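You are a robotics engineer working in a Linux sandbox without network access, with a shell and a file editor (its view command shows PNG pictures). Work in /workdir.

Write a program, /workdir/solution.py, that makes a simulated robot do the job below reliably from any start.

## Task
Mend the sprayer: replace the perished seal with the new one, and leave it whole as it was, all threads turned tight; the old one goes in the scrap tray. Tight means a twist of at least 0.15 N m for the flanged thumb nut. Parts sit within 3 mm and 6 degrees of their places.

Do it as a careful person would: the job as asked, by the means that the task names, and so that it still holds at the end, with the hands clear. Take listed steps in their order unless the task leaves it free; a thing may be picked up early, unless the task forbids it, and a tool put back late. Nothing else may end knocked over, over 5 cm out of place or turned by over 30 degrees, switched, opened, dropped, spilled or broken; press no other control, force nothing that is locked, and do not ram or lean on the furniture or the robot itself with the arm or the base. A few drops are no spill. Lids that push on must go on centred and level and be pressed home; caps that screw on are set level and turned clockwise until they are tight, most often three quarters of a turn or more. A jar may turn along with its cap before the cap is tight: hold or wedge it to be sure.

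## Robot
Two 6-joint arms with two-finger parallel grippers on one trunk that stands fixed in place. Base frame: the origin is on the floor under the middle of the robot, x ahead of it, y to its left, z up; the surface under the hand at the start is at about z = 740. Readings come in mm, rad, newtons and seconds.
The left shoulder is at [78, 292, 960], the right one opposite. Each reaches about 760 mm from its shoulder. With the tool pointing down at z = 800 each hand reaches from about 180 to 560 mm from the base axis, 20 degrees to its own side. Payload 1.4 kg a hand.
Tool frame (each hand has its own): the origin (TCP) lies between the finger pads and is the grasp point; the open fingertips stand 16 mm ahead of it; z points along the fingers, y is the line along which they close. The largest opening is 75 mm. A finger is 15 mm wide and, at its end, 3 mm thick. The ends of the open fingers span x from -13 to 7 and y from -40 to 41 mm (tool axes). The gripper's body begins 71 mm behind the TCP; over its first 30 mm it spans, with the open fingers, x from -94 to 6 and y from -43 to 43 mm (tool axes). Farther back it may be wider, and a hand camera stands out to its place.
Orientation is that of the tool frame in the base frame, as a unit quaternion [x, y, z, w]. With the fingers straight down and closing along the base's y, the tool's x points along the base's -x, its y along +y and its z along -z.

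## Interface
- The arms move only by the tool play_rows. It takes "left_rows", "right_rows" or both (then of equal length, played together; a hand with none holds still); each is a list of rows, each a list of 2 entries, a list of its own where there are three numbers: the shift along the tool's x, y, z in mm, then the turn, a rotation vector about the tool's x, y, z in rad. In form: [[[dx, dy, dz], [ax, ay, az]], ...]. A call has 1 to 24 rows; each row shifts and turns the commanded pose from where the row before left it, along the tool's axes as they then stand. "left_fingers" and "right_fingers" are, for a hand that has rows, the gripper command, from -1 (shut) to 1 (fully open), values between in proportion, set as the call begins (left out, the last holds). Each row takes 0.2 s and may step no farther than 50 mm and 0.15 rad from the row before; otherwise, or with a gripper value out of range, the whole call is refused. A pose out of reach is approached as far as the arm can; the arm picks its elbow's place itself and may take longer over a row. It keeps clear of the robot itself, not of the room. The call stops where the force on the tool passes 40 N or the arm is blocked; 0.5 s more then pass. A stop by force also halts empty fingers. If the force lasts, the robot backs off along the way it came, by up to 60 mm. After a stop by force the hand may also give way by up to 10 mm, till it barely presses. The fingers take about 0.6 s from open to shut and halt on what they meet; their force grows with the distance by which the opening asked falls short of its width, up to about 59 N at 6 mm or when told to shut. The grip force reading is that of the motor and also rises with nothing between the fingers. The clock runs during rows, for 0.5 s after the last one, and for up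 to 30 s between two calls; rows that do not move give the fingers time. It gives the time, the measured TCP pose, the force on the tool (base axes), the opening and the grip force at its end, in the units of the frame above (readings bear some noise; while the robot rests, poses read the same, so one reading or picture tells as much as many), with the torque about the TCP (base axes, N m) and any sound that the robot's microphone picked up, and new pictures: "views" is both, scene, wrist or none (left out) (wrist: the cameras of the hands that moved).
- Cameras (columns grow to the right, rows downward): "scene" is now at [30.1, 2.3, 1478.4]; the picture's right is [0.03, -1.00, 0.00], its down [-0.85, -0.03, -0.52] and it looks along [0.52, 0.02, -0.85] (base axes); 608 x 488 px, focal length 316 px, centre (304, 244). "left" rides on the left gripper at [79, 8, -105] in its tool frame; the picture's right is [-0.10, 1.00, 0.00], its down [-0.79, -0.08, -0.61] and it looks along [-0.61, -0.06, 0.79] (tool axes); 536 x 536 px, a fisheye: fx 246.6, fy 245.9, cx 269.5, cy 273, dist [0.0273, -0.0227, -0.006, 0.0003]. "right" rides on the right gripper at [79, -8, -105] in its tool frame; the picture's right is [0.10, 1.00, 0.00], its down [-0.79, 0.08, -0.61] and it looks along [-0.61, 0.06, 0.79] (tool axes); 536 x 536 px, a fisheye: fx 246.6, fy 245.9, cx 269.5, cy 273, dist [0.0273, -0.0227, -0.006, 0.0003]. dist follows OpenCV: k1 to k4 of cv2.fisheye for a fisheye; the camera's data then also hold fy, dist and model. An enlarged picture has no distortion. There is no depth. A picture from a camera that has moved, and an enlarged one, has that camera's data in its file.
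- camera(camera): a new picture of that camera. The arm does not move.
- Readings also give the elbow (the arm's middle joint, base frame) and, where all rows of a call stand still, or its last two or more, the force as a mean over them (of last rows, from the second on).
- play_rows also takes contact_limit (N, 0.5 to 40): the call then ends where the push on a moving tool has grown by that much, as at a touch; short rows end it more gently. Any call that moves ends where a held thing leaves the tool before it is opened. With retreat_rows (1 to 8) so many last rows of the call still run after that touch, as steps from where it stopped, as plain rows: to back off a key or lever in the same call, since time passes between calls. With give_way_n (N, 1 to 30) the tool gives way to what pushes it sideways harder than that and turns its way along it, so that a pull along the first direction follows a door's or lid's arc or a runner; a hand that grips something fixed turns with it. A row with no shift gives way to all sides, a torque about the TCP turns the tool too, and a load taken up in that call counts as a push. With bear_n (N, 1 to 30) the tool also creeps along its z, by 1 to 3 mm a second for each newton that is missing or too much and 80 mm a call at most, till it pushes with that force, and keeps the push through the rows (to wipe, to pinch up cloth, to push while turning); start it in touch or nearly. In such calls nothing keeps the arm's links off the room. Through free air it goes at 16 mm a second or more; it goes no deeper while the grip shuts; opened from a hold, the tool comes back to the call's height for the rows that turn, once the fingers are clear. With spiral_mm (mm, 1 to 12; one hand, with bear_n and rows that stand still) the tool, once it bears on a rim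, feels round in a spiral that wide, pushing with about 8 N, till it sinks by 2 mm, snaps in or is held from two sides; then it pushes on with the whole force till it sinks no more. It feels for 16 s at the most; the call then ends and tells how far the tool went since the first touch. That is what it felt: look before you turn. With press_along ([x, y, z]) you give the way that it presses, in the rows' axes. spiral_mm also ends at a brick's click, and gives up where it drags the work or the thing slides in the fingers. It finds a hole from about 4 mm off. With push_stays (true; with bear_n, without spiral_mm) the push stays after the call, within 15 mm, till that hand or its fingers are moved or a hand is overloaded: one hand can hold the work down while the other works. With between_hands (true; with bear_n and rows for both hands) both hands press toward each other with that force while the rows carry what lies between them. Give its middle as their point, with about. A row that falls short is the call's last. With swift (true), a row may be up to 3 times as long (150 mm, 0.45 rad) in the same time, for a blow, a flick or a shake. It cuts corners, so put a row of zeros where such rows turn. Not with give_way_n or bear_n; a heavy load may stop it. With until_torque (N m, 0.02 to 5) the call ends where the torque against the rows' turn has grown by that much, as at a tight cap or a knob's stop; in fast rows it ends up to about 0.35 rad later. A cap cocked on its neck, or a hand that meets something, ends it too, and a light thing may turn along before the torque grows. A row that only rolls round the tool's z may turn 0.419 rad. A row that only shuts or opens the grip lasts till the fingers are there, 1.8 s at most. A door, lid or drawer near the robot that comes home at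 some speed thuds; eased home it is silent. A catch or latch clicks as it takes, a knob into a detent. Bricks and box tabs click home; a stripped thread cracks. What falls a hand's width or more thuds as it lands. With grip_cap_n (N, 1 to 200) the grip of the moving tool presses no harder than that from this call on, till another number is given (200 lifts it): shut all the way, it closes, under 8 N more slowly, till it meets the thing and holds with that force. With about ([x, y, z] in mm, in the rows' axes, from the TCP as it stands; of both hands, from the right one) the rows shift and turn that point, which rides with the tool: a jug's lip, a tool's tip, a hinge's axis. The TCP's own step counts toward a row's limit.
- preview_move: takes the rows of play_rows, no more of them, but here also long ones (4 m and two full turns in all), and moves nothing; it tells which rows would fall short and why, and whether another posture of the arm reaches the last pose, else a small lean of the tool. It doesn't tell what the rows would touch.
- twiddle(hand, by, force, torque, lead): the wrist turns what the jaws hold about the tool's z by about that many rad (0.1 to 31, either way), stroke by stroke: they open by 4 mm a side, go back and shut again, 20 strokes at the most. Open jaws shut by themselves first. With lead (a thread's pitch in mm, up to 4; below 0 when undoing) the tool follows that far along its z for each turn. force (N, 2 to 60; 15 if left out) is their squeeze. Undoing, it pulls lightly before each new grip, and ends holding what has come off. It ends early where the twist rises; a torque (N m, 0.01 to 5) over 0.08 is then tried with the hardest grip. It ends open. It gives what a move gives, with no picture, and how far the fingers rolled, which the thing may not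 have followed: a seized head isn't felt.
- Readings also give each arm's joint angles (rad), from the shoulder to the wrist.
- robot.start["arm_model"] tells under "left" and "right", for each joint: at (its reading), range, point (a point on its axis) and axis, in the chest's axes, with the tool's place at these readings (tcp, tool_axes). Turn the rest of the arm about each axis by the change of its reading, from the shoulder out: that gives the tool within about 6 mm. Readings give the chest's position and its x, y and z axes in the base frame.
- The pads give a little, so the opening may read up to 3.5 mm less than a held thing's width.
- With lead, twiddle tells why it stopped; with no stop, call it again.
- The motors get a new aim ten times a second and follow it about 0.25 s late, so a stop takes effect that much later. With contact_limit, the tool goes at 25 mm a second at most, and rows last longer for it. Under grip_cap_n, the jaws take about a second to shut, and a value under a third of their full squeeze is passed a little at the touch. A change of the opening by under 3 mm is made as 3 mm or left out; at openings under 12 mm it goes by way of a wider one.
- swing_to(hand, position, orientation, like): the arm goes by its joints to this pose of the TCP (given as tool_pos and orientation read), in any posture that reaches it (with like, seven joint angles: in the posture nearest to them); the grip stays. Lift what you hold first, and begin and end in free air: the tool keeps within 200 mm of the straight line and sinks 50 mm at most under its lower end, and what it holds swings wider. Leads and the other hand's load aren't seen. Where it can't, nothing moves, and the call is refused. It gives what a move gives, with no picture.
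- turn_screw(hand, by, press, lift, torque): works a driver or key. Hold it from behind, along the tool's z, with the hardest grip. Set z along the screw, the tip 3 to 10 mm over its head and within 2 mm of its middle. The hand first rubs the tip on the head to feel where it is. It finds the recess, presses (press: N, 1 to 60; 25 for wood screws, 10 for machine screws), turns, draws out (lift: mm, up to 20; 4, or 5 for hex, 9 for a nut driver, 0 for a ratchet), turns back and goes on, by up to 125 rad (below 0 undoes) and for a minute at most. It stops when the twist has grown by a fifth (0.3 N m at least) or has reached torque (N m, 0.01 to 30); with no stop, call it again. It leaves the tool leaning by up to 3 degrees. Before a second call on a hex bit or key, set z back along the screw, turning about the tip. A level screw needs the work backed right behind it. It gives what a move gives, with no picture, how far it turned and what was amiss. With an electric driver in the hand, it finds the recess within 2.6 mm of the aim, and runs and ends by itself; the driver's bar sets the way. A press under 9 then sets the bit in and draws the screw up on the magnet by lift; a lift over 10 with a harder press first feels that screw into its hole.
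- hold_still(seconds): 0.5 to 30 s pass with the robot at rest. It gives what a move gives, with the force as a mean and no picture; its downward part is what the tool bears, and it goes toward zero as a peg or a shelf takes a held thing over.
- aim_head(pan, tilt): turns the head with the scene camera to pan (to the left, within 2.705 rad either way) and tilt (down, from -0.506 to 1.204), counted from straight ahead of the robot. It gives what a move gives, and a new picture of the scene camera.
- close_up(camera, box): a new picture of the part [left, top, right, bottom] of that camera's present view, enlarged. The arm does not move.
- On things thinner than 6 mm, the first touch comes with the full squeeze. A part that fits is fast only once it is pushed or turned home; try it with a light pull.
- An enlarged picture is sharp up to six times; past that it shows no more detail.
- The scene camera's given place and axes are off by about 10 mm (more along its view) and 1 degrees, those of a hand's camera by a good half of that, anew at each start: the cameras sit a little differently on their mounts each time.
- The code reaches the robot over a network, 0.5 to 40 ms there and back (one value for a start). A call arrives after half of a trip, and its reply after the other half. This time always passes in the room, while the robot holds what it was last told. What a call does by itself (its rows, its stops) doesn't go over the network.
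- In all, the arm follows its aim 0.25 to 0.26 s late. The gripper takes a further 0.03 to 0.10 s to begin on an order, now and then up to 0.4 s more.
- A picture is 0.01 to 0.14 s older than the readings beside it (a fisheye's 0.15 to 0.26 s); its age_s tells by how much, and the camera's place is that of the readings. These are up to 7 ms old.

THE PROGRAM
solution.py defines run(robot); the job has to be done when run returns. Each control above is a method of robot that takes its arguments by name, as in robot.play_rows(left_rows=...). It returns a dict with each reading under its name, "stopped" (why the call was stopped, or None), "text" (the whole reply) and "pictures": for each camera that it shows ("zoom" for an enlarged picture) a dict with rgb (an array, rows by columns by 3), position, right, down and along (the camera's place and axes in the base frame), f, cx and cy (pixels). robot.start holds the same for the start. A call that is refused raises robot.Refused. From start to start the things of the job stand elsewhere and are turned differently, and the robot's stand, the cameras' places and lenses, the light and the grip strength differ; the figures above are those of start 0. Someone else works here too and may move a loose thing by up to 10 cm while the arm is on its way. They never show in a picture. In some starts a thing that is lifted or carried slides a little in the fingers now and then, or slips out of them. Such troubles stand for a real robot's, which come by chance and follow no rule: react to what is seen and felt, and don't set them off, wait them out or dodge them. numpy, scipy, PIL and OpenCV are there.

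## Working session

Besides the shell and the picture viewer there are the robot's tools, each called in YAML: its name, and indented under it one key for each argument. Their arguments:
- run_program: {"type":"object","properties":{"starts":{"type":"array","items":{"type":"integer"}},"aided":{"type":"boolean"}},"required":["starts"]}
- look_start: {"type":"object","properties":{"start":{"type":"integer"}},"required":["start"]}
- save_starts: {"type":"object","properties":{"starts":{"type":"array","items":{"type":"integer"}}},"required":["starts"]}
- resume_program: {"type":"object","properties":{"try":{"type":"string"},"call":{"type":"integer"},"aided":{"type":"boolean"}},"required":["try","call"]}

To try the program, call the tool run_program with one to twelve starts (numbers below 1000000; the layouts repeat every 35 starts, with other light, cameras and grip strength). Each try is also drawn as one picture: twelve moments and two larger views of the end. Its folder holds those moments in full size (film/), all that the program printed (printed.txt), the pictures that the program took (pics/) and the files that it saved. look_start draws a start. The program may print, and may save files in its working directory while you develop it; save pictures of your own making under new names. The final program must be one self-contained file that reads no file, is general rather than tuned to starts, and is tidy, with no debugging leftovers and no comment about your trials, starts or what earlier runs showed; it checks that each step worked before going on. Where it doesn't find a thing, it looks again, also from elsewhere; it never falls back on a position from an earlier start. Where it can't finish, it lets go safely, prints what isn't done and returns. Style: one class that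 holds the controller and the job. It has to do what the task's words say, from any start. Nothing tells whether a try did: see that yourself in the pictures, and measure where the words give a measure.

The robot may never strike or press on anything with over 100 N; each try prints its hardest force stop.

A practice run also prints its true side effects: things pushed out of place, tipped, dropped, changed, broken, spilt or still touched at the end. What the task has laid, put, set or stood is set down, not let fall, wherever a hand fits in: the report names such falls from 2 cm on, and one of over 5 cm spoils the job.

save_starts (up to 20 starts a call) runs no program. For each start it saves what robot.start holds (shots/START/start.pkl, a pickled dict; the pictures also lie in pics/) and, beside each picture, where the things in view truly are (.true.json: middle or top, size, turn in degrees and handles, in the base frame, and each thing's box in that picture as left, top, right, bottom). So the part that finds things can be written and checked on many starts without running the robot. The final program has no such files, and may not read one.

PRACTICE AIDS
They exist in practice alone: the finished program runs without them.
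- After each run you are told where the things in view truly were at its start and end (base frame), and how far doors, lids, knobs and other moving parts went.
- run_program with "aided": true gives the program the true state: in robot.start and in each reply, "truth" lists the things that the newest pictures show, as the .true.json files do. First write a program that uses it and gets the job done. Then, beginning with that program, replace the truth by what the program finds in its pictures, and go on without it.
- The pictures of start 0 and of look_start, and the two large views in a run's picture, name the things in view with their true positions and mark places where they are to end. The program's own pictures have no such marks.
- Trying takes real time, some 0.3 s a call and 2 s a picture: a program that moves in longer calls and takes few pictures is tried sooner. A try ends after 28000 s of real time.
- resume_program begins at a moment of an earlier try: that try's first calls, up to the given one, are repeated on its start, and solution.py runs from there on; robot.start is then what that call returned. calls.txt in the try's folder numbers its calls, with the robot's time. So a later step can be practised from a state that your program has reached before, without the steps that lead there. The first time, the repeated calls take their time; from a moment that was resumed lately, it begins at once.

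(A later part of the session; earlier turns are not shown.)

run_program:
  starts: [48,51,39,45,58,67,69,36,42,54,49,47]
  aided: true

```text
start 48: the program ran to its end; ended at 323 s after 162 calls; force stops 3, the hardest at 46 N; side effects: sh stand was pushed out of place; picture: runs/025_start48/film.png
truly, at the start (base frame, mm): new seal middle [546.0, 371.0, 753.0], turned -16.0 degrees; gauze strainer middle [515.0, 111.0, 838.0], turned -90.0 degrees; bumper ring middle [515.0, 111.0, 859.0], turned -90.0 degrees; flanged thumb nut middle [515.0, 111.0, 874.0], turned -90.0 degrees; scrap tray top [564.0, -202.0, 744.0], turned 104.0 degrees; yellow spares board middle [504.0, 366.0, 744.0], turned -110.0 degrees; spray valve stand middle [515.0, 90.0, 809.0], turned -90.0 degrees; scrap tray middle [564.0, -202.0, 755.0], turned -76.0 degrees
truly, at the end (base frame, mm): new seal middle [546.0, 371.0, 753.0], turned -16.0 degrees; gauze strainer middle [328.0, 159.0, 838.0], turned -69.0 degrees; spray face middle [328.0, 159.0, 854.0], turned -69.0 degrees; bumper ring middle [327.0, 159.0, 859.0], turned -69.0 degrees; flanged thumb nut middle [328.0, 160.0, 881.0], turned 112.0 degrees; perished seal middle [328.0, 159.0, 827.0], turned -69.0 degrees; scrap tray top [564.0, -202.0, 744.0], turned 104.0 degrees; spray valve stand middle [336.0, 140.0, 809.0], turned -69.0 degrees; yellow spares board middle [504.0, 366.0, 744.0], turned -110.0 degrees; green water glass middle [552.0, -584.0, 784.0], turned 90.0 degrees; scrap tray middle [564.0, -202.0, 755.0], turned -76.0 degrees; red coffee beaker middle [552.0, -664.0, 782.0], turned 90.0 degrees
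EXC , path[1:], free):
       ~~~~~~~~~~~^^^^^^^^^^^^^^^^^^^^^^
  File "solution.py", line 262, in follow
    play += 0.4 * shares * np.clip(angles - self.joints(hand), -0.02, 0.02)
                  ^^^^^^
UnboundLocalError: cannot access local variable 'shares' where it is not associated with a value

start 51: the program ran to its end; ended at 1100 s after 840 calls; force stops 0; side effects: none; picture: runs/025_start51/film.png
truly, at the start (base frame, mm): new seal middle [334.0, 257.0, 753.0], turned 48.0 degrees; gauze strainer middle [365.0, 11.0, 838.0], turned -90.0 degrees; spray face middle [365.0, 11.0, 854.0], turned -90.0 degrees; bumper ring middle [365.0, 11.0, 859.0], turned -90.0 degrees; flanged thumb nut middle [365.0, 11.0, 874.0], turned -90.0 degrees; perished seal middle [365.0, 11.0, 827.0], turned -90.0 degrees; scrap tray top [407.0, -282.0, 744.0], turned 104.0 degrees; spray valve stand middle [365.0, -10.0, 809.0], turned -90.0 degrees; yellow spares board middle [333.0, 228.0, 744.0], turned -98.0 degrees; scrap tray middle [407.0, -282.0, 755.0], turned -76.0 degrees; leaflet middle [669.0, 19.0, 873.0], turned -94.0 degrees
truly, at the end (base frame, mm): new seal middle [364.0, 11.0, 827.0], turned 11.0 degrees; gauze strainer middle [365.0, 11.0, 838.0], turned -95.0 degrees; spray face middle [366.0, 11.0, 854.0], turned -143.0 degrees; bumper ring middle [366.0, 12.0, 859.0], turned -91.0 degrees; flanged thumb nut middle [365.0, 11.0, 874.0], turned -34.0 degrees; perished seal middle [406.0, -284.0, 749.0], turned -134.0 degrees; scrap tray top [407.0, -282.0, 744.0], turned 104.0 degrees; scrap tray middle [407.0, -282.0, 755.0], turned -76.0 degrees; wash jet middle [452.0, 500.0, 763.0], turned 90.0 degrees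; yellow spares board middle [333.0, 228.0, 744.0], turned -98.0 degrees; drive jet middle [452.0, 560.0, 763.0], turned 90.0 degrees; wash jet middle [514.0, 500.0, 763.0], turned 90.0 degrees; drive jet middle [514.0, 560.0, 763.0], turned 90.0 degrees; green water glass middle [402.0, -684.0, 784.0], turned 90.0 degrees; blue jet board middle [545.0, 530.0, 749.0], turned -90.0 degrees; wash jet middle [576.0, 500.0, 763.0], turned 90.0 degrees
The sprayer is mended and the old seal lies in the scrap tray.

start 39: the program ran to its end; ended at 816 s after 706 calls; force stops 0; side effects: none; picture: runs/025_start39/film.png
truly, at the start (base frame, mm): new seal middle [404.0, 295.0, 753.0], turned 142.0 degrees; gauze strainer middle [365.0, 11.0, 838.0], turned -90.0 degrees; spray face middle [365.0, 11.0, 854.0], turned -90.0 degrees; bumper ring middle [365.0, 11.0, 859.0], turned -90.0 degrees; flanged thumb nut middle [365.0, 11.0, 874.0], turned -90.0 degrees; perished seal middle [365.0, 11.0, 827.0], turned -90.0 degrees; scrap tray top [320.0, -251.0, 744.0], turned 113.0 degrees; scrap tray middle [320.0, -251.0, 755.0], turned -67.0 degrees; spray valve stand middle [365.0, -10.0, 809.0], turned -90.0 degrees; yellow spares board middle [369.0, 273.0, 744.0], turned -93.0 degrees; leaflet middle [613.0, -74.0, 873.0], turned -78.0 degrees
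truly, at the end (base frame, mm): new seal middle [365.0, 12.0, 827.0], turned 97.0 degrees; gauze strainer middle [365.0, 12.0, 838.0], turned -97.0 degrees; spray face middle [188.0, -20.0, 750.0], turned -125.0 degrees; bumper ring middle [246.0, 55.0, 745.0], turned -143.0 degrees; flanged thumb nut middle [273.0, -95.0, 750.0], turned -167.0 degrees; perished seal middle [318.0, -252.0, 749.0], turned -124.0 degrees; scrap tray top [320.0, -251.0, 744.0], turned 113.0 degrees; scrap tray middle [320.0, -251.0, 755.0], turned -67.0 degrees; yellow spares board middle [369.0, 273.0, 744.0], turned -93.0 degrees; wash jet middle [452.0, 500.0, 763.0], turned 90.0 degrees; drive jet middle [452.0, 560.0, 763.0], turned 90.0 degrees; wash jet middle [514.0, 500.0, 763.0], turned 90.0 degrees; green water glass middle [402.0, -684.0, 784.0], turned 90.0 degrees; drive jet middle [514.0, 560.0, 763.0], turned 90.0 degrees; blue jet board middle [545.0, 530.0, 749.0], turned -90.0 degrees; wash jet middle [576.0, 500.0, 763.0], turned 90.0 degrees
Stopped: the right hand's way is blocked. Not done: fit the face, fit the ring, fit the nut.

start 45: the program ran to its end; ended at 883 s after 529 calls; force stops 0; side effects: none; picture: runs/025_start45/film.png
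truly, at the start (base frame, mm): new seal middle [548.0, 350.0, 753.0], turned 9.0 degrees; bumper ring middle [515.0, 111.0, 859.0], turned -90.0 degrees; flanged thumb nut middle [515.0, 111.0, 874.0], turned -90.0 degrees; scrap tray top [455.0, -124.0, 744.0], turned 79.0 degrees; scrap tray middle [455.0, -124.0, 755.0], turned -101.0 degrees; yellow spares board middle [498.0, 377.0, 744.0], turned -91.0 degrees; spray valve stand middle [515.0, 90.0, 809.0], turned -90.0 degrees
truly, at the end (base frame, mm): new seal middle [515.0, 111.0, 827.0], turned -19.0 degrees; gauze strainer middle [514.0, 111.0, 838.0], turned -95.0 degrees; spray face middle [514.0, 111.0, 854.0], turned -87.0 degrees; bumper ring middle [514.0, 112.0, 859.0], turned -79.0 degrees; flanged thumb nut middle [515.0, 111.0, 874.0], turned -34.0 degrees; perished seal middle [459.0, -128.0, 749.0], turned -114.0 degrees; scrap tray top [455.0, -124.0, 744.0], turned 79.0 degrees; yellow spares board middle [498.0, 377.0, 744.0], turned -91.0 degrees; green water glass middle [552.0, -584.0, 784.0], turned 90.0 degrees; scrap tray middle [455.0, -124.0, 755.0], turned -101.0 degrees; red coffee beaker middle [552.0, -664.0, 782.0], turned 90.0 degrees; wash jet middle [602.0, 600.0, 763.0], turned 90.0 degrees
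The sprayer is mended and the old seal lies in the scrap tray.

start 58: the program ran to its end; ended at 280 s after 129 calls; force stops 4, the hardest at 43 N; side effects: sh stand was pushed out of place; picture: runs/025_start58/film.png
truly, at the start (base frame, mm): new seal middle [550.0, 327.0, 753.0], turned 114.0 degrees; gauze strainer middle [515.0, 111.0, 838.0], turned -90.0 degrees; spray face middle [515.0, 111.0, 854.0], turned -90.0 degrees; bumper ring middle [515.0, 111.0, 859.0], turned -90.0 degrees; flanged thumb nut middle [515.0, 111.0, 874.0], turned -90.0 degrees; perished seal middle [515.0, 111.0, 827.0], turned -90.0 degrees; scrap tray top [557.0, -137.0, 744.0], turned 78.0 degrees; spray valve stand middle [515.0, 90.0, 809.0], turned -90.0 degrees; yellow spares board middle [529.0, 348.0, 744.0], turned -108.0 degrees; scrap tray middle [557.0, -137.0, 755.0], turned -102.0 degrees
truly, at the end (base frame, mm): new seal middle [550.0, 327.0, 753.0], turned 114.0 degrees; gauze strainer middle [460.0, 81.0, 838.0], turned -69.0 degrees; spray face middle [460.0, 81.0, 854.0], turned -69.0 degrees; bumper ring middle [461.0, 81.0, 859.0], turned -69.0 degrees; flanged thumb nut middle [460.0, 81.0, 881.0], turned -58.0 degrees; perished seal middle [460.0, 81.0, 827.0], turned -69.0 degrees; scrap tray top [557.0, -137.0, 744.0], turned 78.0 degrees; spray valve stand middle [468.0, 61.0, 809.0], turned -69.0 degrees; scrap tray middle [557.0, -137.0, 755.0], turned -102.0 degrees; yellow spares board middle [529.0, 348.0, 744.0], turned -108.0 degrees; leaflet middle [834.0, 37.0, 873.0], turned -88.0 degrees; green water glass middle [552.0, -584.0, 784.0], turned 90.0 degrees; red coffee beaker middle [552.0, -664.0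, 782.0], turned 90.0 degrees
EXC , path[1:], free):
       ~~~~~~~~~~~^^^^^^^^^^^^^^^^^^^^^^
  File "solution.py", line 262, in follow
    play += 0.4 * shares * np.clip(angles - self.joints(hand), -0.02, 0.02)
                  ^^^^^^
UnboundLocalError: cannot access local variable 'shares' where it is not associated with a value

start 67: the program ran to its end; ended at 915 s after 600 calls; force stops 0; side effects: none; picture: runs/025_start67/film.png
truly, at the start (base frame, mm): new seal middle [512.0, 438.0, 753.0], turned 160.0 degrees; gauze strainer middle [465.0, 161.0, 838.0], turned -90.0 degrees; spray face middle [465.0, 161.0, 854.0], turned -90.0 degrees; bumper ring middle [465.0, 161.0, 859.0], turned -90.0 degrees; flanged thumb nut middle [465.0, 161.0, 874.0], turned -90.0 degrees; perished seal middle [465.0, 161.0, 827.0], turned -90.0 degrees; scrap tray top [436.0, -153.0, 744.0], turned 92.0 degrees; scrap tray middle [436.0, -153.0, 755.0], turned -88.0 degrees; green water glass middle [502.0, -534.0, 784.0], turned 90.0 degrees; red coffee beaker middle [600.0, -534.0, 782.0], turned 90.0 degrees; spray valve stand middle [465.0, 140.0, 809.0], turned -90.0 degrees; red coffee beaker middle [502.0, -614.0, 782.0], turned 90.0 degrees; yellow spares board middle [485.0, 422.0, 744.0], turned -96.0 degrees; amber water glass middle [698.0, -534.0, 781.0], turned 90.0 degrees; white drip tray middle [600.0, -614.0, 746.0], turned -90.0 degrees
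truly, at the end (base frame, mm): new seal middle [464.0, 161.0, 827.0], turned 123.0 degrees; gauze strainer middle [465.0, 161.0, 838.0], turned -93.0 degrees; spray face middle [464.0, 161.0, 854.0], turned -94.0 degrees; bumper ring middle [464.0, 161.0, 859.0], turned -83.0 degrees; flanged thumb nut middle [465.0, 161.0, 874.0], turned -32.0 degrees; perished seal middle [437.0, -155.0, 749.0], turned 146.0 degrees; scrap tray top [436.0, -153.0, 744.0], turned 91.0 degrees; yellow spares board middle [485.0, 422.0, 744.0], turned -96.0 degrees; green water glass middle [502.0, -534.0, 784.0], turned 90.0 degrees; red coffee beaker middle [502.0, -614.0, 782.0], turned 90.0 degrees; spray valve stand middle [465.0, 140.0, 809.0], turned -90.0 degrees; scrap tray middle [436.0, -153.0, 755.0], turned -89.0 degrees; red coffee beaker middle [600.0, -534.0, 782.0], turned 90.0 degrees; wash jet middle [552.0, 650.0, 763.0], turned 90.0 degrees
The sprayer is mended and the old seal lies in the scrap tray.

start 69: the program ran to its end; ended at 901 s after 554 calls; force stops 0; side effects: none; picture: runs/025_start69/film.png
truly, at the start (base frame, mm): new seal middle [481.0, 434.0, 753.0], turned -15.0 degrees; gauze strainer middle [465.0, 161.0, 838.0], turned -90.0 degrees; spray face middle [465.0, 161.0, 854.0], turned -90.0 degrees; bumper ring middle [465.0, 161.0, 859.0], turned -90.0 degrees; flanged thumb nut middle [465.0, 161.0, 874.0], turned -90.0 degrees; perished seal middle [465.0, 161.0, 827.0], turned -90.0 degrees; scrap tray top [488.0, -154.0, 744.0], turned 75.0 degrees; scrap tray middle [488.0, -154.0, 755.0], turned -105.0 degrees; green water glass middle [502.0, -534.0, 784.0], turned 90.0 degrees; spray valve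 stand middle [465.0, 140.0, 809.0], turned -90.0 degrees; red coffee beaker middle [600.0, -534.0, 782.0], turned 90.0 degrees; red coffee beaker middle [502.0, -614.0, 782.0], turned 90.0 degrees; yellow spares board middle [475.0, 416.0, 744.0], turned -101.0 degrees; amber water glass middle [698.0, -534.0, 781.0], turned 90.0 degrees; white drip tray middle [600.0, -614.0, 746.0], turned -90.0 degrees
truly, at the end (base frame, mm): new seal middle [464.0, 161.0, 827.0], turned -54.0 degrees; gauze strainer middle [465.0, 162.0, 838.0], turned -72.0 degrees; spray face middle [464.0, 161.0, 854.0], turned -81.0 degrees; bumper ring middle [464.0, 162.0, 859.0], turned -82.0 degrees; flanged thumb nut middle [465.0, 161.0, 874.0], turned -176.0 degrees; perished seal middle [490.0, -156.0, 749.0], turned 152.0 degrees; scrap tray top [488.0, -154.0, 744.0], turned 75.0 degrees; yellow spares board middle [475.0, 416.0, 744.0], turned -101.0 degrees; green water glass middle [502.0, -534.0, 784.0], turned 90.0 degrees; red coffee beaker middle [502.0, -614.0, 782.0], turned 90.0 degrees; spray valve stand middle [465.0, 140.0, 809.0], turned -90.0 degrees; red coffee beaker middle [600.0, -534.0, 782.0], turned 90.0 degrees; scrap tray middle [488.0, -154.0, 755.0], turned -105.0 degrees; wash jet middle [552.0, 650.0, 763.0], turned 90.0 degrees
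The sprayer is mended and the old seal lies in the scrap tray.

start 36: the program ran to its end; ended at 599 s after 580 calls; force stops 0; side effects: none; picture: runs/025_start36/film.png
truly, at the start (base frame, mm): new seal middle [322.0, 298.0, 753.0], turned 176.0 degrees; gauze strainer middle [365.0, 61.0, 838.0], turned -90.0 degrees; spray face middle [365.0, 61.0, 854.0], turned -90.0 degrees; bumper ring middle [365.0, 61.0, 859.0], turned -90.0 degrees; flanged thumb nut middle [365.0, 61.0, 874.0], turned -90.0 degrees; perished seal middle [365.0, 61.0, 827.0], turned -90.0 degrees; scrap tray top [375.0, -225.0, 744.0], turned 125.0 degrees; spray valve stand middle [365.0, 40.0, 809.0], turned -90.0 degrees; yellow spares board middle [325.0, 324.0, 744.0], turned -64.0 degrees; scrap tray middle [375.0, -225.0, 755.0], turned -55.0 degrees; leaflet middle [662.0, 31.0, 873.0], turned -107.0 degrees
truly, at the end (base frame, mm): new seal middle [365.0, 61.0, 827.0], turned 137.0 degrees; gauze strainer middle [365.0, 62.0, 838.0], turned -88.0 degrees; spray face middle [365.0, 62.0, 854.0], turned -91.0 degrees; bumper ring middle [233.0, -14.0, 745.0], turned -142.0 degrees; flanged thumb nut middle [412.0, 202.0, 750.0], turned -10.0 degrees; perished seal middle [371.0, -226.0, 749.0], turned -127.0 degrees; scrap tray top [375.0, -225.0, 744.0], turned 125.0 degrees; yellow spares board middle [325.0, 324.0, 744.0], turned -64.0 degrees; wash jet middle [452.0, 550.0, 763.0], turned 90.0 degrees; scrap tray middle [375.0, -225.0, 755.0], turned -55.0 degrees; green water glass middle [402.0, -634.0, 784.0], turned 90.0 degrees; drive jet middle [452.0, 610.0, 763.0], turned 90.0 degrees; wash jet middle [514.0, 550.0, 763.0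], turned 90.0 degrees; red coffee beaker middle [500.0, -634.0, 782.0], turned 90.0 degrees; drive jet middle [514.0, 610.0, 763.0], turned 90.0 degrees; red coffee beaker middle [402.0, -714.0, 782.0], turned 90.0 degrees
Stopped: the ring lies out of reach. Not done: fit the ring, fit the nut.

start 42: the program ran to its end; ended at 440 s after 184 calls; force stops 2, the hardest at 47 N; side effects: sh stand was pushed out of place; picture: runs/025_start42/film.png
truly, at the start (base frame, mm): new seal middle [451.0, 212.0, 753.0], turned -106.0 degrees; gauze strainer middle [465.0, -39.0, 838.0], turned -90.0 degrees; spray face middle [465.0, -39.0, 854.0], turned -90.0 degrees; bumper ring middle [465.0, -39.0, 859.0], turned -90.0 degrees; flanged thumb nut middle [465.0, -39.0, 874.0], turned -90.0 degrees; perished seal middle [465.0, -39.0, 827.0], turned -90.0 degrees; scrap tray top [474.0, -358.0, 744.0], turned 51.0 degrees; spray valve stand middle [465.0, -60.0, 809.0], turned -90.0 degrees; yellow spares board middle [448.0, 211.0, 744.0], turned -91.0 degrees; scrap tray middle [474.0, -358.0, 755.0], turned -129.0 degrees
truly, at the end (base frame, mm): new seal middle [451.0, 212.0, 753.0], turned -106.0 degrees; gauze strainer middle [424.0, -21.0, 838.0], turned -107.0 degrees; spray face middle [424.0, -21.0, 854.0], turned -107.0 degrees; bumper ring middle [425.0, -21.0, 859.0], turned -107.0 degrees; flanged thumb nut middle [423.0, -21.0, 882.0], turned 59.0 degrees; perished seal middle [424.0, -21.0, 827.0], turned -107.0 degrees; scrap tray top [474.0, -358.0, 744.0], turned 51.0 degrees; scrap tray middle [474.0, -358.0, 755.0], turned -129.0 degrees; wash jet middle [552.0, 450.0, 763.0], turned 90.0 degrees; yellow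 spares board middle [448.0, 211.0, 744.0], turned -91.0 degrees; drive jet middle [552.0, 510.0, 763.0], turned 90.0 degrees; wash jet middle [614.0, 450.0, 763.0], turned 90.0 degrees; drive jet middle [614.0, 510.0, 763.0], turned 90.0 degrees; green water glass middle [502.0, -734.0, 784.0], turned 90.0 degrees
Stopped: the left hand's camera could not be calibrated. Not done: take the nut off, take the ring off, take the face off, take the strainer off, take the old seal off, fit the new seal, fit the strainer, fit the face, fit the ring, fit the nut.

start 54: the program ran to its end; ended at 934 s after 602 calls; force stops 0; side effects: none; picture: runs/025_start54/film.png
truly, at the start (base frame, mm): new seal middle [412.0, 255.0, 753.0], turned 176.0 degrees; gauze strainer middle [415.0, 11.0, 838.0], turned -90.0 degrees; spray face middle [415.0, 11.0, 854.0], turned -90.0 degrees; bumper ring middle [415.0, 11.0, 859.0], turned -90.0 degrees; flanged thumb nut middle [415.0, 11.0, 874.0], turned -90.0 degrees; perished seal middle [415.0, 11.0, 827.0], turned -90.0 degrees; scrap tray top [409.0, -286.0, 744.0], turned 129.0 degrees; yellow spares board middle [348.0, 241.0, 744.0], turned -102.0 degrees; spray valve stand middle [415.0, -10.0, 809.0], turned -90.0 degrees; scrap tray middle [409.0, -286.0, 755.0], turned -51.0 degrees; leaflet middle [655.0, -68.0, 873.0], turned -94.0 degrees
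truly, at the end (base frame, mm): new seal middle [414.0, 11.0, 827.0], turned 144.0 degrees; gauze strainer middle [415.0, 12.0, 838.0], turned 174.0 degrees; spray face middle [415.0, 12.0, 854.0], turned -89.0 degrees; bumper ring middle [415.0, 12.0, 859.0], turned -92.0 degrees; flanged thumb nut middle [415.0, 11.0, 874.0], turned -51.0 degrees; perished seal middle [408.0, -287.0, 749.0], turned -132.0 degrees; scrap tray top [409.0, -286.0, 744.0], turned 129.0 degrees; scrap tray middle [409.0, -286.0, 755.0], turned -51.0 degrees; yellow spares board middle [348.0, 241.0, 744.0], turned -102.0 degrees; wash jet middle [502.0, 500.0, 763.0], turned 90.0 degrees; drive jet middle [502.0, 560.0, 763.0], turned 90.0 degrees; green water glass middle [452.0, -684.0, 784.0], turned 90.0 degrees; wash jet middle [564.0, 500.0, 763.0], turned 90.0 degrees; drive jet middle [564.0, 560.0, 763.0], turned 90.0 degrees; blue jet board middle [595.0, 530.0, 749.0], turned -90.0 degrees; wash jet middle [626.0, 500.0, 763.0], turned 90.0 degrees
The sprayer is mended and the old seal lies in the scrap tray.

start 49: the program ran to its end; ended at 808 s after 504 calls; force stops 0; side effects: none; picture: runs/025_start49/film.png
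truly, at the start (base frame, mm): new seal middle [362.0, 316.0, 753.0], turned -51.0 degrees; gauze strainer middle [365.0, 111.0, 838.0], turned -90.0 degrees; spray face middle [365.0, 111.0, 854.0], turned -90.0 degrees; bumper ring middle [365.0, 111.0, 859.0], turned -90.0 degrees; flanged thumb nut middle [365.0, 111.0, 874.0], turned -90.0 degrees; perished seal middle [365.0, 111.0, 827.0], turned -90.0 degrees; scrap tray top [370.0, -119.0, 744.0], turned 98.0 degrees; scrap tray middle [370.0, -119.0, 755.0], turned -82.0 degrees; green water glass middle [402.0, -584.0, 784.0], turned 90.0 degrees; spray valve stand middle [365.0, 90.0, 809.0], turned -90.0 degrees; yellow spares board middle [364.0, 380.0, 744.0], turned -93.0 degrees; red coffee beaker middle [500.0, -584.0, 782.0], turned 90.0 degrees; amber water glass middle [598.0, -584.0, 781.0], turned 90.0 degrees; red coffee beaker middle [402.0, -664.0, 782.0], turned 90.0 degrees; white drip tray middle [500.0, -664.0, 746.0], turned -90.0 degrees; leaflet middle [659.0, 42.0, 873.0], turned -81.0 degrees
truly, at the end (base frame, mm): new seal middle [365.0, 111.0, 827.0], turned -84.0 degrees; gauze strainer middle [365.0, 111.0, 838.0], turned -89.0 degrees; spray face middle [365.0, 111.0, 854.0], turned -90.0 degrees; bumper ring middle [366.0, 112.0, 859.0], turned -80.0 degrees; flanged thumb nut middle [365.0, 111.0, 874.0], turned 163.0 degrees; perished seal middle [372.0, -121.0, 749.0], turned -111.0 degrees; scrap tray top [371.0, -119.0, 744.0], turned 98.0 degrees; yellow spares board middle [364.0, 380.0, 744.0], turned -93.0 degrees; green water glass middle [402.0, -584.0, 784.0], turned 90.0 degrees; red coffee beaker middle [402.0, -664.0, 782.0], turned 90.0 degrees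; red coffee beaker middle [500.0, -584.0, 782.0], turned 90.0 degrees; scrap tray middle [371.0, -119.0, 755.0], turned -82.0 degrees; spray valve stand middle [365.0, 90.0, 809.0], turned -90.0 degrees; amber water glass middle [598.0, -584.0, 781.0], turned 90.0 degrees; white drip tray middle [500.0, -664.0, 746.0], turned -90.0 degrees; wash jet middle [576.0, 600.0, 763.0], turned 90.0 degrees
The sprayer is mended and the old seal lies in the scrap tray.

start 47: the program ran to its end; ended at 949 s after 616 calls; force stops 0; side effects: none; picture: runs/025_start47/film.png
truly, at the start (base frame, mm): new seal middle [402.0, 313.0, 753.0], turned 33.0 degrees; gauze strainer middle [415.0, 61.0, 838.0], turned -90.0 degrees; spray face middle [415.0, 61.0, 854.0], turned -90.0 degrees; bumper ring middle [415.0, 61.0, 859.0], turned -90.0 degrees; flanged thumb nut middle [415.0, 61.0, 874.0], turned -90.0 degrees; perished seal middle [415.0, 61.0, 827.0], turned -90.0 degrees; scrap tray top [399.0, -181.0, 744.0], turned 75.0 degrees; yellow spares board middle [381.0, 286.0, 744.0], turned -83.0 degrees; spray valve stand middle [415.0, 40.0, 809.0], turned -90.0 degrees; scrap tray middle [399.0, -181.0, 755.0], turned -105.0 degrees; wash jet middle [502.0, 550.0, 763.0], turned 90.0 degrees
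truly, at the end (base frame, mm): new seal middle [415.0, 61.0, 827.0], turned -4.0 degrees; gauze strainer middle [416.0, 61.0, 838.0], turned -90.0 degrees; spray face middle [415.0, 62.0, 854.0], turned -88.0 degrees; bumper ring middle [415.0, 62.0, 859.0], turned -84.0 degrees; flanged thumb nut middle [415.0, 61.0, 874.0], turned -129.0 degrees; perished seal middle [398.0, -183.0, 749.0], turned -117.0 degrees; scrap tray top [399.0, -181.0, 744.0], turned 75.0 degrees; yellow spares board middle [382.0, 286.0, 744.0], turned -83.0 degrees; wash jet middle [502.0, 550.0, 763.0], turned 90.0 degrees; green water glass middle [452.0, -634.0, 784.0], turned 90.0 degrees; scrap tray middle [399.0, -181.0, 755.0], turned -105.0 degrees; drive jet middle [502.0, 610.0, 763.0], turned 90.0 degrees; wash jet middle [564.0, 550.0, 763.0], turned 90.0 degrees; red coffee beaker middle [550.0, -634.0, 782.0], turned 90.0 degrees; red coffee beaker middle [452.0, -714.0, 782.0], turned 90.0 degrees; drive jet middle [564.0, 610.0, 763.0], turned 90.0 degrees
The sprayer is mended and the old seal lies in the scrap tray.
```

```bash
cd /workdir; for s in 48 58 42; do echo "== $s"; grep -v "^state" runs/025_start$s/dbg.txt | sed -e 's/array(//g; s/  */ /g' | awk '/comes_away/{f=1} f{print}' | head -42 | cut -c1-210; done
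```

```text
== 48
[101-103 t202.5] comes_away -> False
[107 t211.4] fingers 0 34 l [ -0.35 2.46 152.3 ] lag [ -3. -13. 5. 10. 2. 1.] F [-1.1, -0.4, 0.6] T [0.0, 0.01, 0.0] w 27.0 33.2
[108 t215.9] swing z137.4 to 0.89 at 0.89 True l [ -1.54 -2.61 152.8 ] lag [ -0. -12. 28. -6. 7. 6.] F [1.4, 0.5, -0.6] T [-0.06, -0.13, -0.05] w 27.0 33.1
[108-110 t218.4] comes_away -> False
[113 t226.2] fingers 0 34 l [ -0.06 3.01 154.1 ] lag [-6. 7. -2. 12. -8. -6.] F [-2.0, 0.2, -0.5] T [0.03, 0.04, -0.04] w 26.8 30.1
[114 t231.0] swing z137.9 to 0.89 at 0.88 True l [ -1.74 -2.08 154.45] lag [-0. -6. 20. -2. 5. 8.] F [-5.1, 2.7, 0.4] T [-0.19, -0.29, -0.03] w 26.8 30.2
[114-116 t233.6] comes_away -> False
[120 t242.3] fingers 0 34 l [ -0.09 2.12 152.91] lag [ -5. -27. 24. -2. -2. -5.] F [-3.1, 1.7, -0.4] T [-0.03, -0.2, 0.03] w 27.0 30.3
[121 t246.9] swing z138.3 to 0.89 at 0.89 True l [ -1.15 -1.86 152.94] lag [ 0. -6. 9. 10. 4. 6.] F [-4.1, 1.9, -0.1] T [-0.02, 0.02, -0.02] w 27.0 29.6
[121-123 t249.4] comes_away -> False
[128 t258.9] fingers 0 34 l [ 0.18 2.36 155.1 ] lag [-4. -7. 19. -0. -0. -4.] F [1.3, -0.1, 3.3] T [0.01, -0.02, 0.01] w 27.0 33.0
[129 t263.5] swing z138.3 to 0.89 at 0.88 True l [ -1.09 -1.23 155.2 ] lag [ 3. 2. 1. 16. 9. 11.] F [-4.5, 3.0, -0.4] T [0.01, 0.0, 0.0] w 27.0 33.4
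[129-131 t266.2] comes_away -> False
[134 t274.3] fingers 0 34 l [ 0.2 1.96 154.57] lag [-6. -6. 14. 4. -2. -5.] F [-2.3, 0.3, 0.1] T [-0.01, -0.08, 0.02] w 26.5 33.2
[135 t278.8] swing z138.3 to 0.89 at 0.88 True l [ -1.41 -2.01 154.21] lag [-1. 4. -8. 24. 1. 8.] F [-4.4, 2.8, 0.3] T [0.0, -0.04, -0.03] w 26.5 32.9
[135-137 t281.3] comes_away -> False
[143 t291.2] fingers 0 34 l [ -0.05 1.98 153.32] lag [ -5. -20. 14. 9. -2. -7.] F [-2.1, 0.9, 0.3] T [0.02, 0.01, 0.01] w 26.8 29.7
[144 t295.7] swing z138.3 to 0.89 at 0.88 True l [ -1.26 -1.65 153.27] lag [ -0. -13. 16. 8. 4. 9.] F [-3.3, 1.2, -0.2] T [-0.03, -0.01, 0.0] w 26.8 30.2
[144-145 t297.3] comes_away -> True
[146 t300.0] swing z145.3 to -0.41 at -0.40 True l [ -0.64 1.06 153.59] lag [ -7. -27. -2. 31. -10. -15.] F [3.4, -1.5, 0.3] T [-0.08, 0.22, 0.05] w 26.8 30.0
 [149] fit nut q0.89 ([ 1.03, 0.3 , 132.17]), [ 1.44, -0.52])) guess [ -0.4 0.07 138.27] true [0.0, 0.0, 132.0] tilt 0 yaw 141.0
[146-149 t301.6] lift_off nut 138.3 . -> None
[27-149 t301.6] unscrew 124.21 -> None
 STOPPED 154 play_rows stopped in row 2 (left hand): the force on the tool passed its limit at 44 N (the readings are from after the stop); the commanded pose is now the measured one
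 STOPPED 156 play_rows stopped in row 10 (left hand): the force on the tool passed its limit at 46 N (the readings are from after the stop); the commanded pose is now the measured one
 STOPPED 158 play_rows stopped in row 11 (left hand): the force on the tool passed its limit at 45 N (the readings are from after the stop); the commanded pose is now the measured one
 STOPPED 161 play_rows stopped in row 13 (left hand): the held thing left the tool; the commanded pose is now the measured one
Traceback (most recent call last):
 File "solution.py", line 1323, in persist
 if step(name):
 ~~~~^^^^^^
 File "solution.py", line 1426, in g
 t=time.process_time(); n=self.n; r=f(self,*a,**k)
 ~^^^^^^^^^^^^^
 File "solution.py", line 1303, in remove
 self.lay_down(self.hand, self.hand, self.lean)
 ~~~~~~~~~~~~~^^^^^^^^^^^^^^^^^^^^^^^^^^^^^^^^^
 File "solution.py", line 1050, in lay_down
 self.park(hand)
 ~~~~~~~~~^^^^^^
 File "solution.py", line 811, in park
 self.travel(hand, self.base[hand] @ self.stance((280, side * 410, TABLE_Z + 260), 0, 0))
== 58
[81-83 t186.1] comes_away -> False
[86 t194.6] fingers 0 34 l [ 0.25 2.4 153.38] lag [-9. -1. 10. -5. -3. -9.] F [-3.2, 1.5, 0.2] T [-0.11, -0.23, 0.0] w 26.7 31.4
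[87 t199.9] swing z137.1 to 1.19 at 1.19 True l [ -1.97 -2.97 153.44] lag [ 1. 9. -14. 13. 5. -1.] F [-4.8, 2.9, 0.5] T [-0.18, 0.07, -0.06] w 26.7 31.4
[87-89 t202.2] comes_away -> False
[92 t210.7] fingers 0 34 l [ -0.05 2.95 154.09] lag [ -9. 9. -11. 8. -4. -7.] F [-2.8, 0.9, -0.3] T [-0.03, -0.17, 0.0] w 26.7 29.8
[93 t216.0] swing z137.8 to 1.19 at 1.19 True l [ -1.6 -2.89 154.47] lag [ 1. 10. -13. 14. 5. 2.] F [-4.6, 3.2, -0.2] T [-0.13, 0.02, -0.05] w 26.7 30.0
[93-95 t218.5] comes_away -> False
[98 t227.1] fingers 0 34 l [ 0.33 2.87 154.95] lag [ -9. 7. -6. 6. -4. -11.] F [-3.0, 1.5, 0.0] T [-0.06, -0.08, -0.01] w 27.1 33.0
[99 t232.5] swing z138.3 to 1.19 at 1.19 True l [ -1. -3.21 155.21] lag [-0. -7. 19. -7. 1. -0.] F [-4.7, 1.9, -0.3] T [-0.1, -0.2, -0.04] w 27.1 33.4
[99-101 t235.0] comes_away -> False
[107 t246.1] fingers 0 34 l [ -0.01 1.4 156.91] lag [-5. -6. 12. -3. -1. -3.] F [1.8, 0.3, 3.1] T [0.09, 0.2, -0.05] w 27.1 32.8
[108 t251.4] swing z138.3 to 1.19 at 1.19 True l [ -1.62 -3.74 156.79] lag [-2. -3. 12. -1. 3. 1.] F [-4.1, 2.5, -0.5] T [-0.01, -0.01, -0.04] w 27.1 32.6
[108-109 t253.0] comes_away -> True
[110 t256.1] swing z145.3 to -0.41 at -0.41 True l [ -5.49 1.56 156.07] lag [-11. -22. -7. -4. -7. -16.] F [-2.5, 0.9, -1.1] T [0.09, -0.02, 0.04] w 27.1 33.4
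 [113] fit nut q0.88 ([ -3.93, -1.12, 130.34]), [ 1.93, -0.7 ])) guess [ -1.59 -1.39 138.96] true [0.0, 0.0, 132.0] tilt 0 yaw -31.0
[110-113 t257.7] lift_off nut 138.3 . -> None
[27-113 t257.7] unscrew 124.41 -> None
 STOPPED 118 play_rows stopped in row 22 (left hand): the force on the tool passed its limit at 43 N (the readings are from after the stop); the commanded pose is now the measured one
 STOPPED 120 play_rows stopped in row 11 (left hand): the force on the tool passed its limit at 42 N (the readings are from after the stop); the commanded pose is now the measured one
 STOPPED 122 play_rows stopped in row 12 (left hand): the force on the tool passed its limit at 41 N (the readings are from after the stop); the commanded pose is now the measured one
 STOPPED 127 play_rows stopped in row 12 (left hand): the force on the tool passed its limit at 42 N (the readings are from after the stop); the commanded pose is now the measured one
 STOPPED 128 play_rows stopped in row 4 (left hand): the held thing left the tool; the commanded pose is now the measured one
Traceback (most recent call last):
 File "solution.py", line 1323, in persist
 if step(name):
 ~~~~^^^^^^
 File "solution.py", line 1426, in g
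 t=time.process_time(); n=self.n; r=f(self,*a,**k)
 ~^^^^^^^^^^^^^
 File "solution.py", line 1303, in remove
 self.lay_down(self.hand, self.hand, self.lean)
 ~~~~~~~~~~~~~^^^^^^^^^^^^^^^^^^^^^^^^^^^^^^^^^
 File "solution.py", line 1057, in lay_down
 if self.set_down(hand, at, heading):
 ~~~~~~~~~~~~~^^^^^^^^^^^^^^^^^^^
 File "solution.py", line 1426, in g
 t=time.process_time(); n=self.n; r=f(self,*a,**k)
 ~^^^^^^^^^^^^^
 File "solution.py", line 1020, in set_down
 self.travel(hand, self.nudged(goal, 14 * UP))
 ~~~~~~~~~~~^^^^^^^^^^^^^^^^^^^^^^^^^^^^^^^^^^
 File "solution.py", line 805, in travel
== 42
[82-84 t189.9] comes_away -> False
[90 t201.2] fingers 0 34 r [ -0.7 0.7 154.83] lag [ 8. -15. 14. -12. -1. 12.] F [1.3, 0.2, 0.6] T [0.0, 0.05, -0.03] w 26.6 31.1
[92 t207.3] swing z137.6 to 2.18 at 2.19 True r [ -0.66 -0.93 154.77] lag [ -2. -7. 19. -15. 8. -0.] F [-5.1, -2.0, 0.7] T [0.17, -0.21, -0.06] w 26.6 30.4
[92-94 t209.8] comes_away -> False
[97 t218.9] fingers 0 34 r [ -1.57 1.91 154.32] lag [ 7. -2. 9. -2. 2. 13.] F [2.1, 1.3, 1.8] T [-0.05, 0.07, -0.02] w 26.9 29.5
[99 t225.0] swing z138.3 to 2.18 at 2.19 True r [ 0.21 -1.9 154.64] lag [ 0. -7. 17. -11. 8. 0.] F [-1.9, -0.3, -0.7] T [-0.01, -0.03, -0.01] w 26.7 28.4
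[99-101 t227.6] comes_away -> False
[107 t238.9] fingers 0 34 r [ -1.32 1.92 152.84] lag [ 10. -23. 14. -8. 2. 12.] F [1.8, 0.7, 1.8] T [0.04, 0.06, 0.02] w 26.6 31.5
[109 t245.0] swing z138.3 to 2.18 at 2.19 True r [ -0.48 -1.62 152.96] lag [ -1. -10. 11. -6. 6. 5.] F [-2.1, 0.8, 0.2] T [0.0, -0.11, -0.06] w 26.6 31.4
[109-111 t247.6] comes_away -> False
[116 t257.4] fingers 0 34 r [ -1.49 2.21 154.94] lag [ 9. -11. 4. -2. 3. 15.] F [1.1, 0.3, 1.2] T [0.02, 0.03, 0.05] w 27.0 29.5
[118 t263.6] swing z138.3 to 2.18 at 2.19 True r [ 0.5 -2.87 155.15] lag [ 4. -8. 15. -13. 10. 6.] F [-4.5, -1.6, -0.1] T [-0.02, 0.01, -0.05] w 27.0 29.5
[118-120 t266.1] comes_away -> False
[125 t276.1] fingers 0 34 r [ -1.43 2.13 156.78] lag [ 10. -23. 22. -9. 2. 12.] F [2.0, 1.8, 0.4] T [0.03, -0.05, 0.04] w 26.6 30.8
[127 t282.3] swing z138.3 to 2.18 at 2.18 True r [ 0.06 -2.62 155.82] lag [ 3. 8. -9. 8. 8. 1.] F [-4.2, -1.5, -1.3] T [0.02, 0.03, -0.02] w 26.6 30.8
[127-128 t283.9] comes_away -> True
[129 t287.1] swing z145.3 to 0.58 at 0.58 True r [ -2.72 0.2 156.77] lag [ 13. -23. -5. 18. 18. 16.] F [4.2, 3.4, -0.1] T [-0.09, 0.09, 0.05] w 26.6 30.4
 [132] fit nut q0.95 ([ -1.01, 1.18, 133.2 ]), [1.22, 1.31])) guess [ -0.06 -0.6 138.6 ] true [0.0, 0.0, 132.0] tilt 0 yaw 51.0
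[129-132 t288.6] lift_off nut 138.3 . -> None
[27-132 t288.6] unscrew 124.28 -> None
 STOPPED 136 play_rows stopped in row 21 (right hand): the force on the tool passed its limit at 44 N (the readings are from after the stop); the commanded pose is now the measured one
 STOPPED 138 play_rows stopped in row 19 (right hand): the force on the tool passed its limit at 47 N (the readings are from after the stop); the commanded pose is now the measured one
 STOPPED 139 play_rows stopped in row 5 (right hand): the held thing left the tool; the commanded pose is now the measured one
[141 t304.5] LOCATE nut r [-56.16 23.76 176. ] lag [ 4. -12. 0. 2. 2. 7.] F [2.8, 2.5, 0.2] T [-0.02, 0.01, 0.01] w 45.3 0.0
 true [6.0, -1.0, 132.0] tilt 0 yaw 59.0
[143-143 t304.5] spot . nut [-46.9, 23.17, 4.0] . -> None
[146-146 t309.7] spot . nut [-100.0, 80.0, 4.0] . . -> None
[147-147 t309.7] spot . nut [60.0, 80.0, 4.0] . . -> None
[148-148 t309.7] spot . nut [60.0, -80.0, 4.0] . . -> None
[149-149 t309.7] spot . nut [-100.0, 240.0, 4.0] . . -> None
[150-150 t309.7] spot . nut [60.0, 240.0, 4.0] . . -> None
[151-151 t309.7] spot . nut [-100.0, 400.0, 4.0] . . -> None
[152-152 t309.7] spot . nut [60.0, 400.0, 4.0] . . -> None
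[154-154 t316.0] spot . nut [-100.0, 80.0, 4.0] . . -> None
[156-156 t319.3] spot . nut [-100.0, -80.0, 4.0] . . -> None
[158-158 t321.8] spot . nut [60.0, -80.0, 4.0] . . -> None
[161-163 t332.0] find_fingers left -> True
 [165] stand l False n25 q0.65 [ 0. 0. 0. 0. -0. 0.] trim [0. 0. 0.]
 [168] stand l False n25 q0.59 [ 0. 0. 0. -0. 0. -0.] trim [0. 0. 0.]
 [171] stand l False n25 q0.49 [ 0. 0. 0. -0. 0. -0.] trim [0. 0. 0.]
 [174] stand l False n25 q0.58 [ 0. 0. 0. -0. -0. 0.] trim [0. 0. 0.]
 [177] stand l False n25 q0.55 [ 0. 0. 0. -0. -0. 0.] trim [0. 0. 0.]
```

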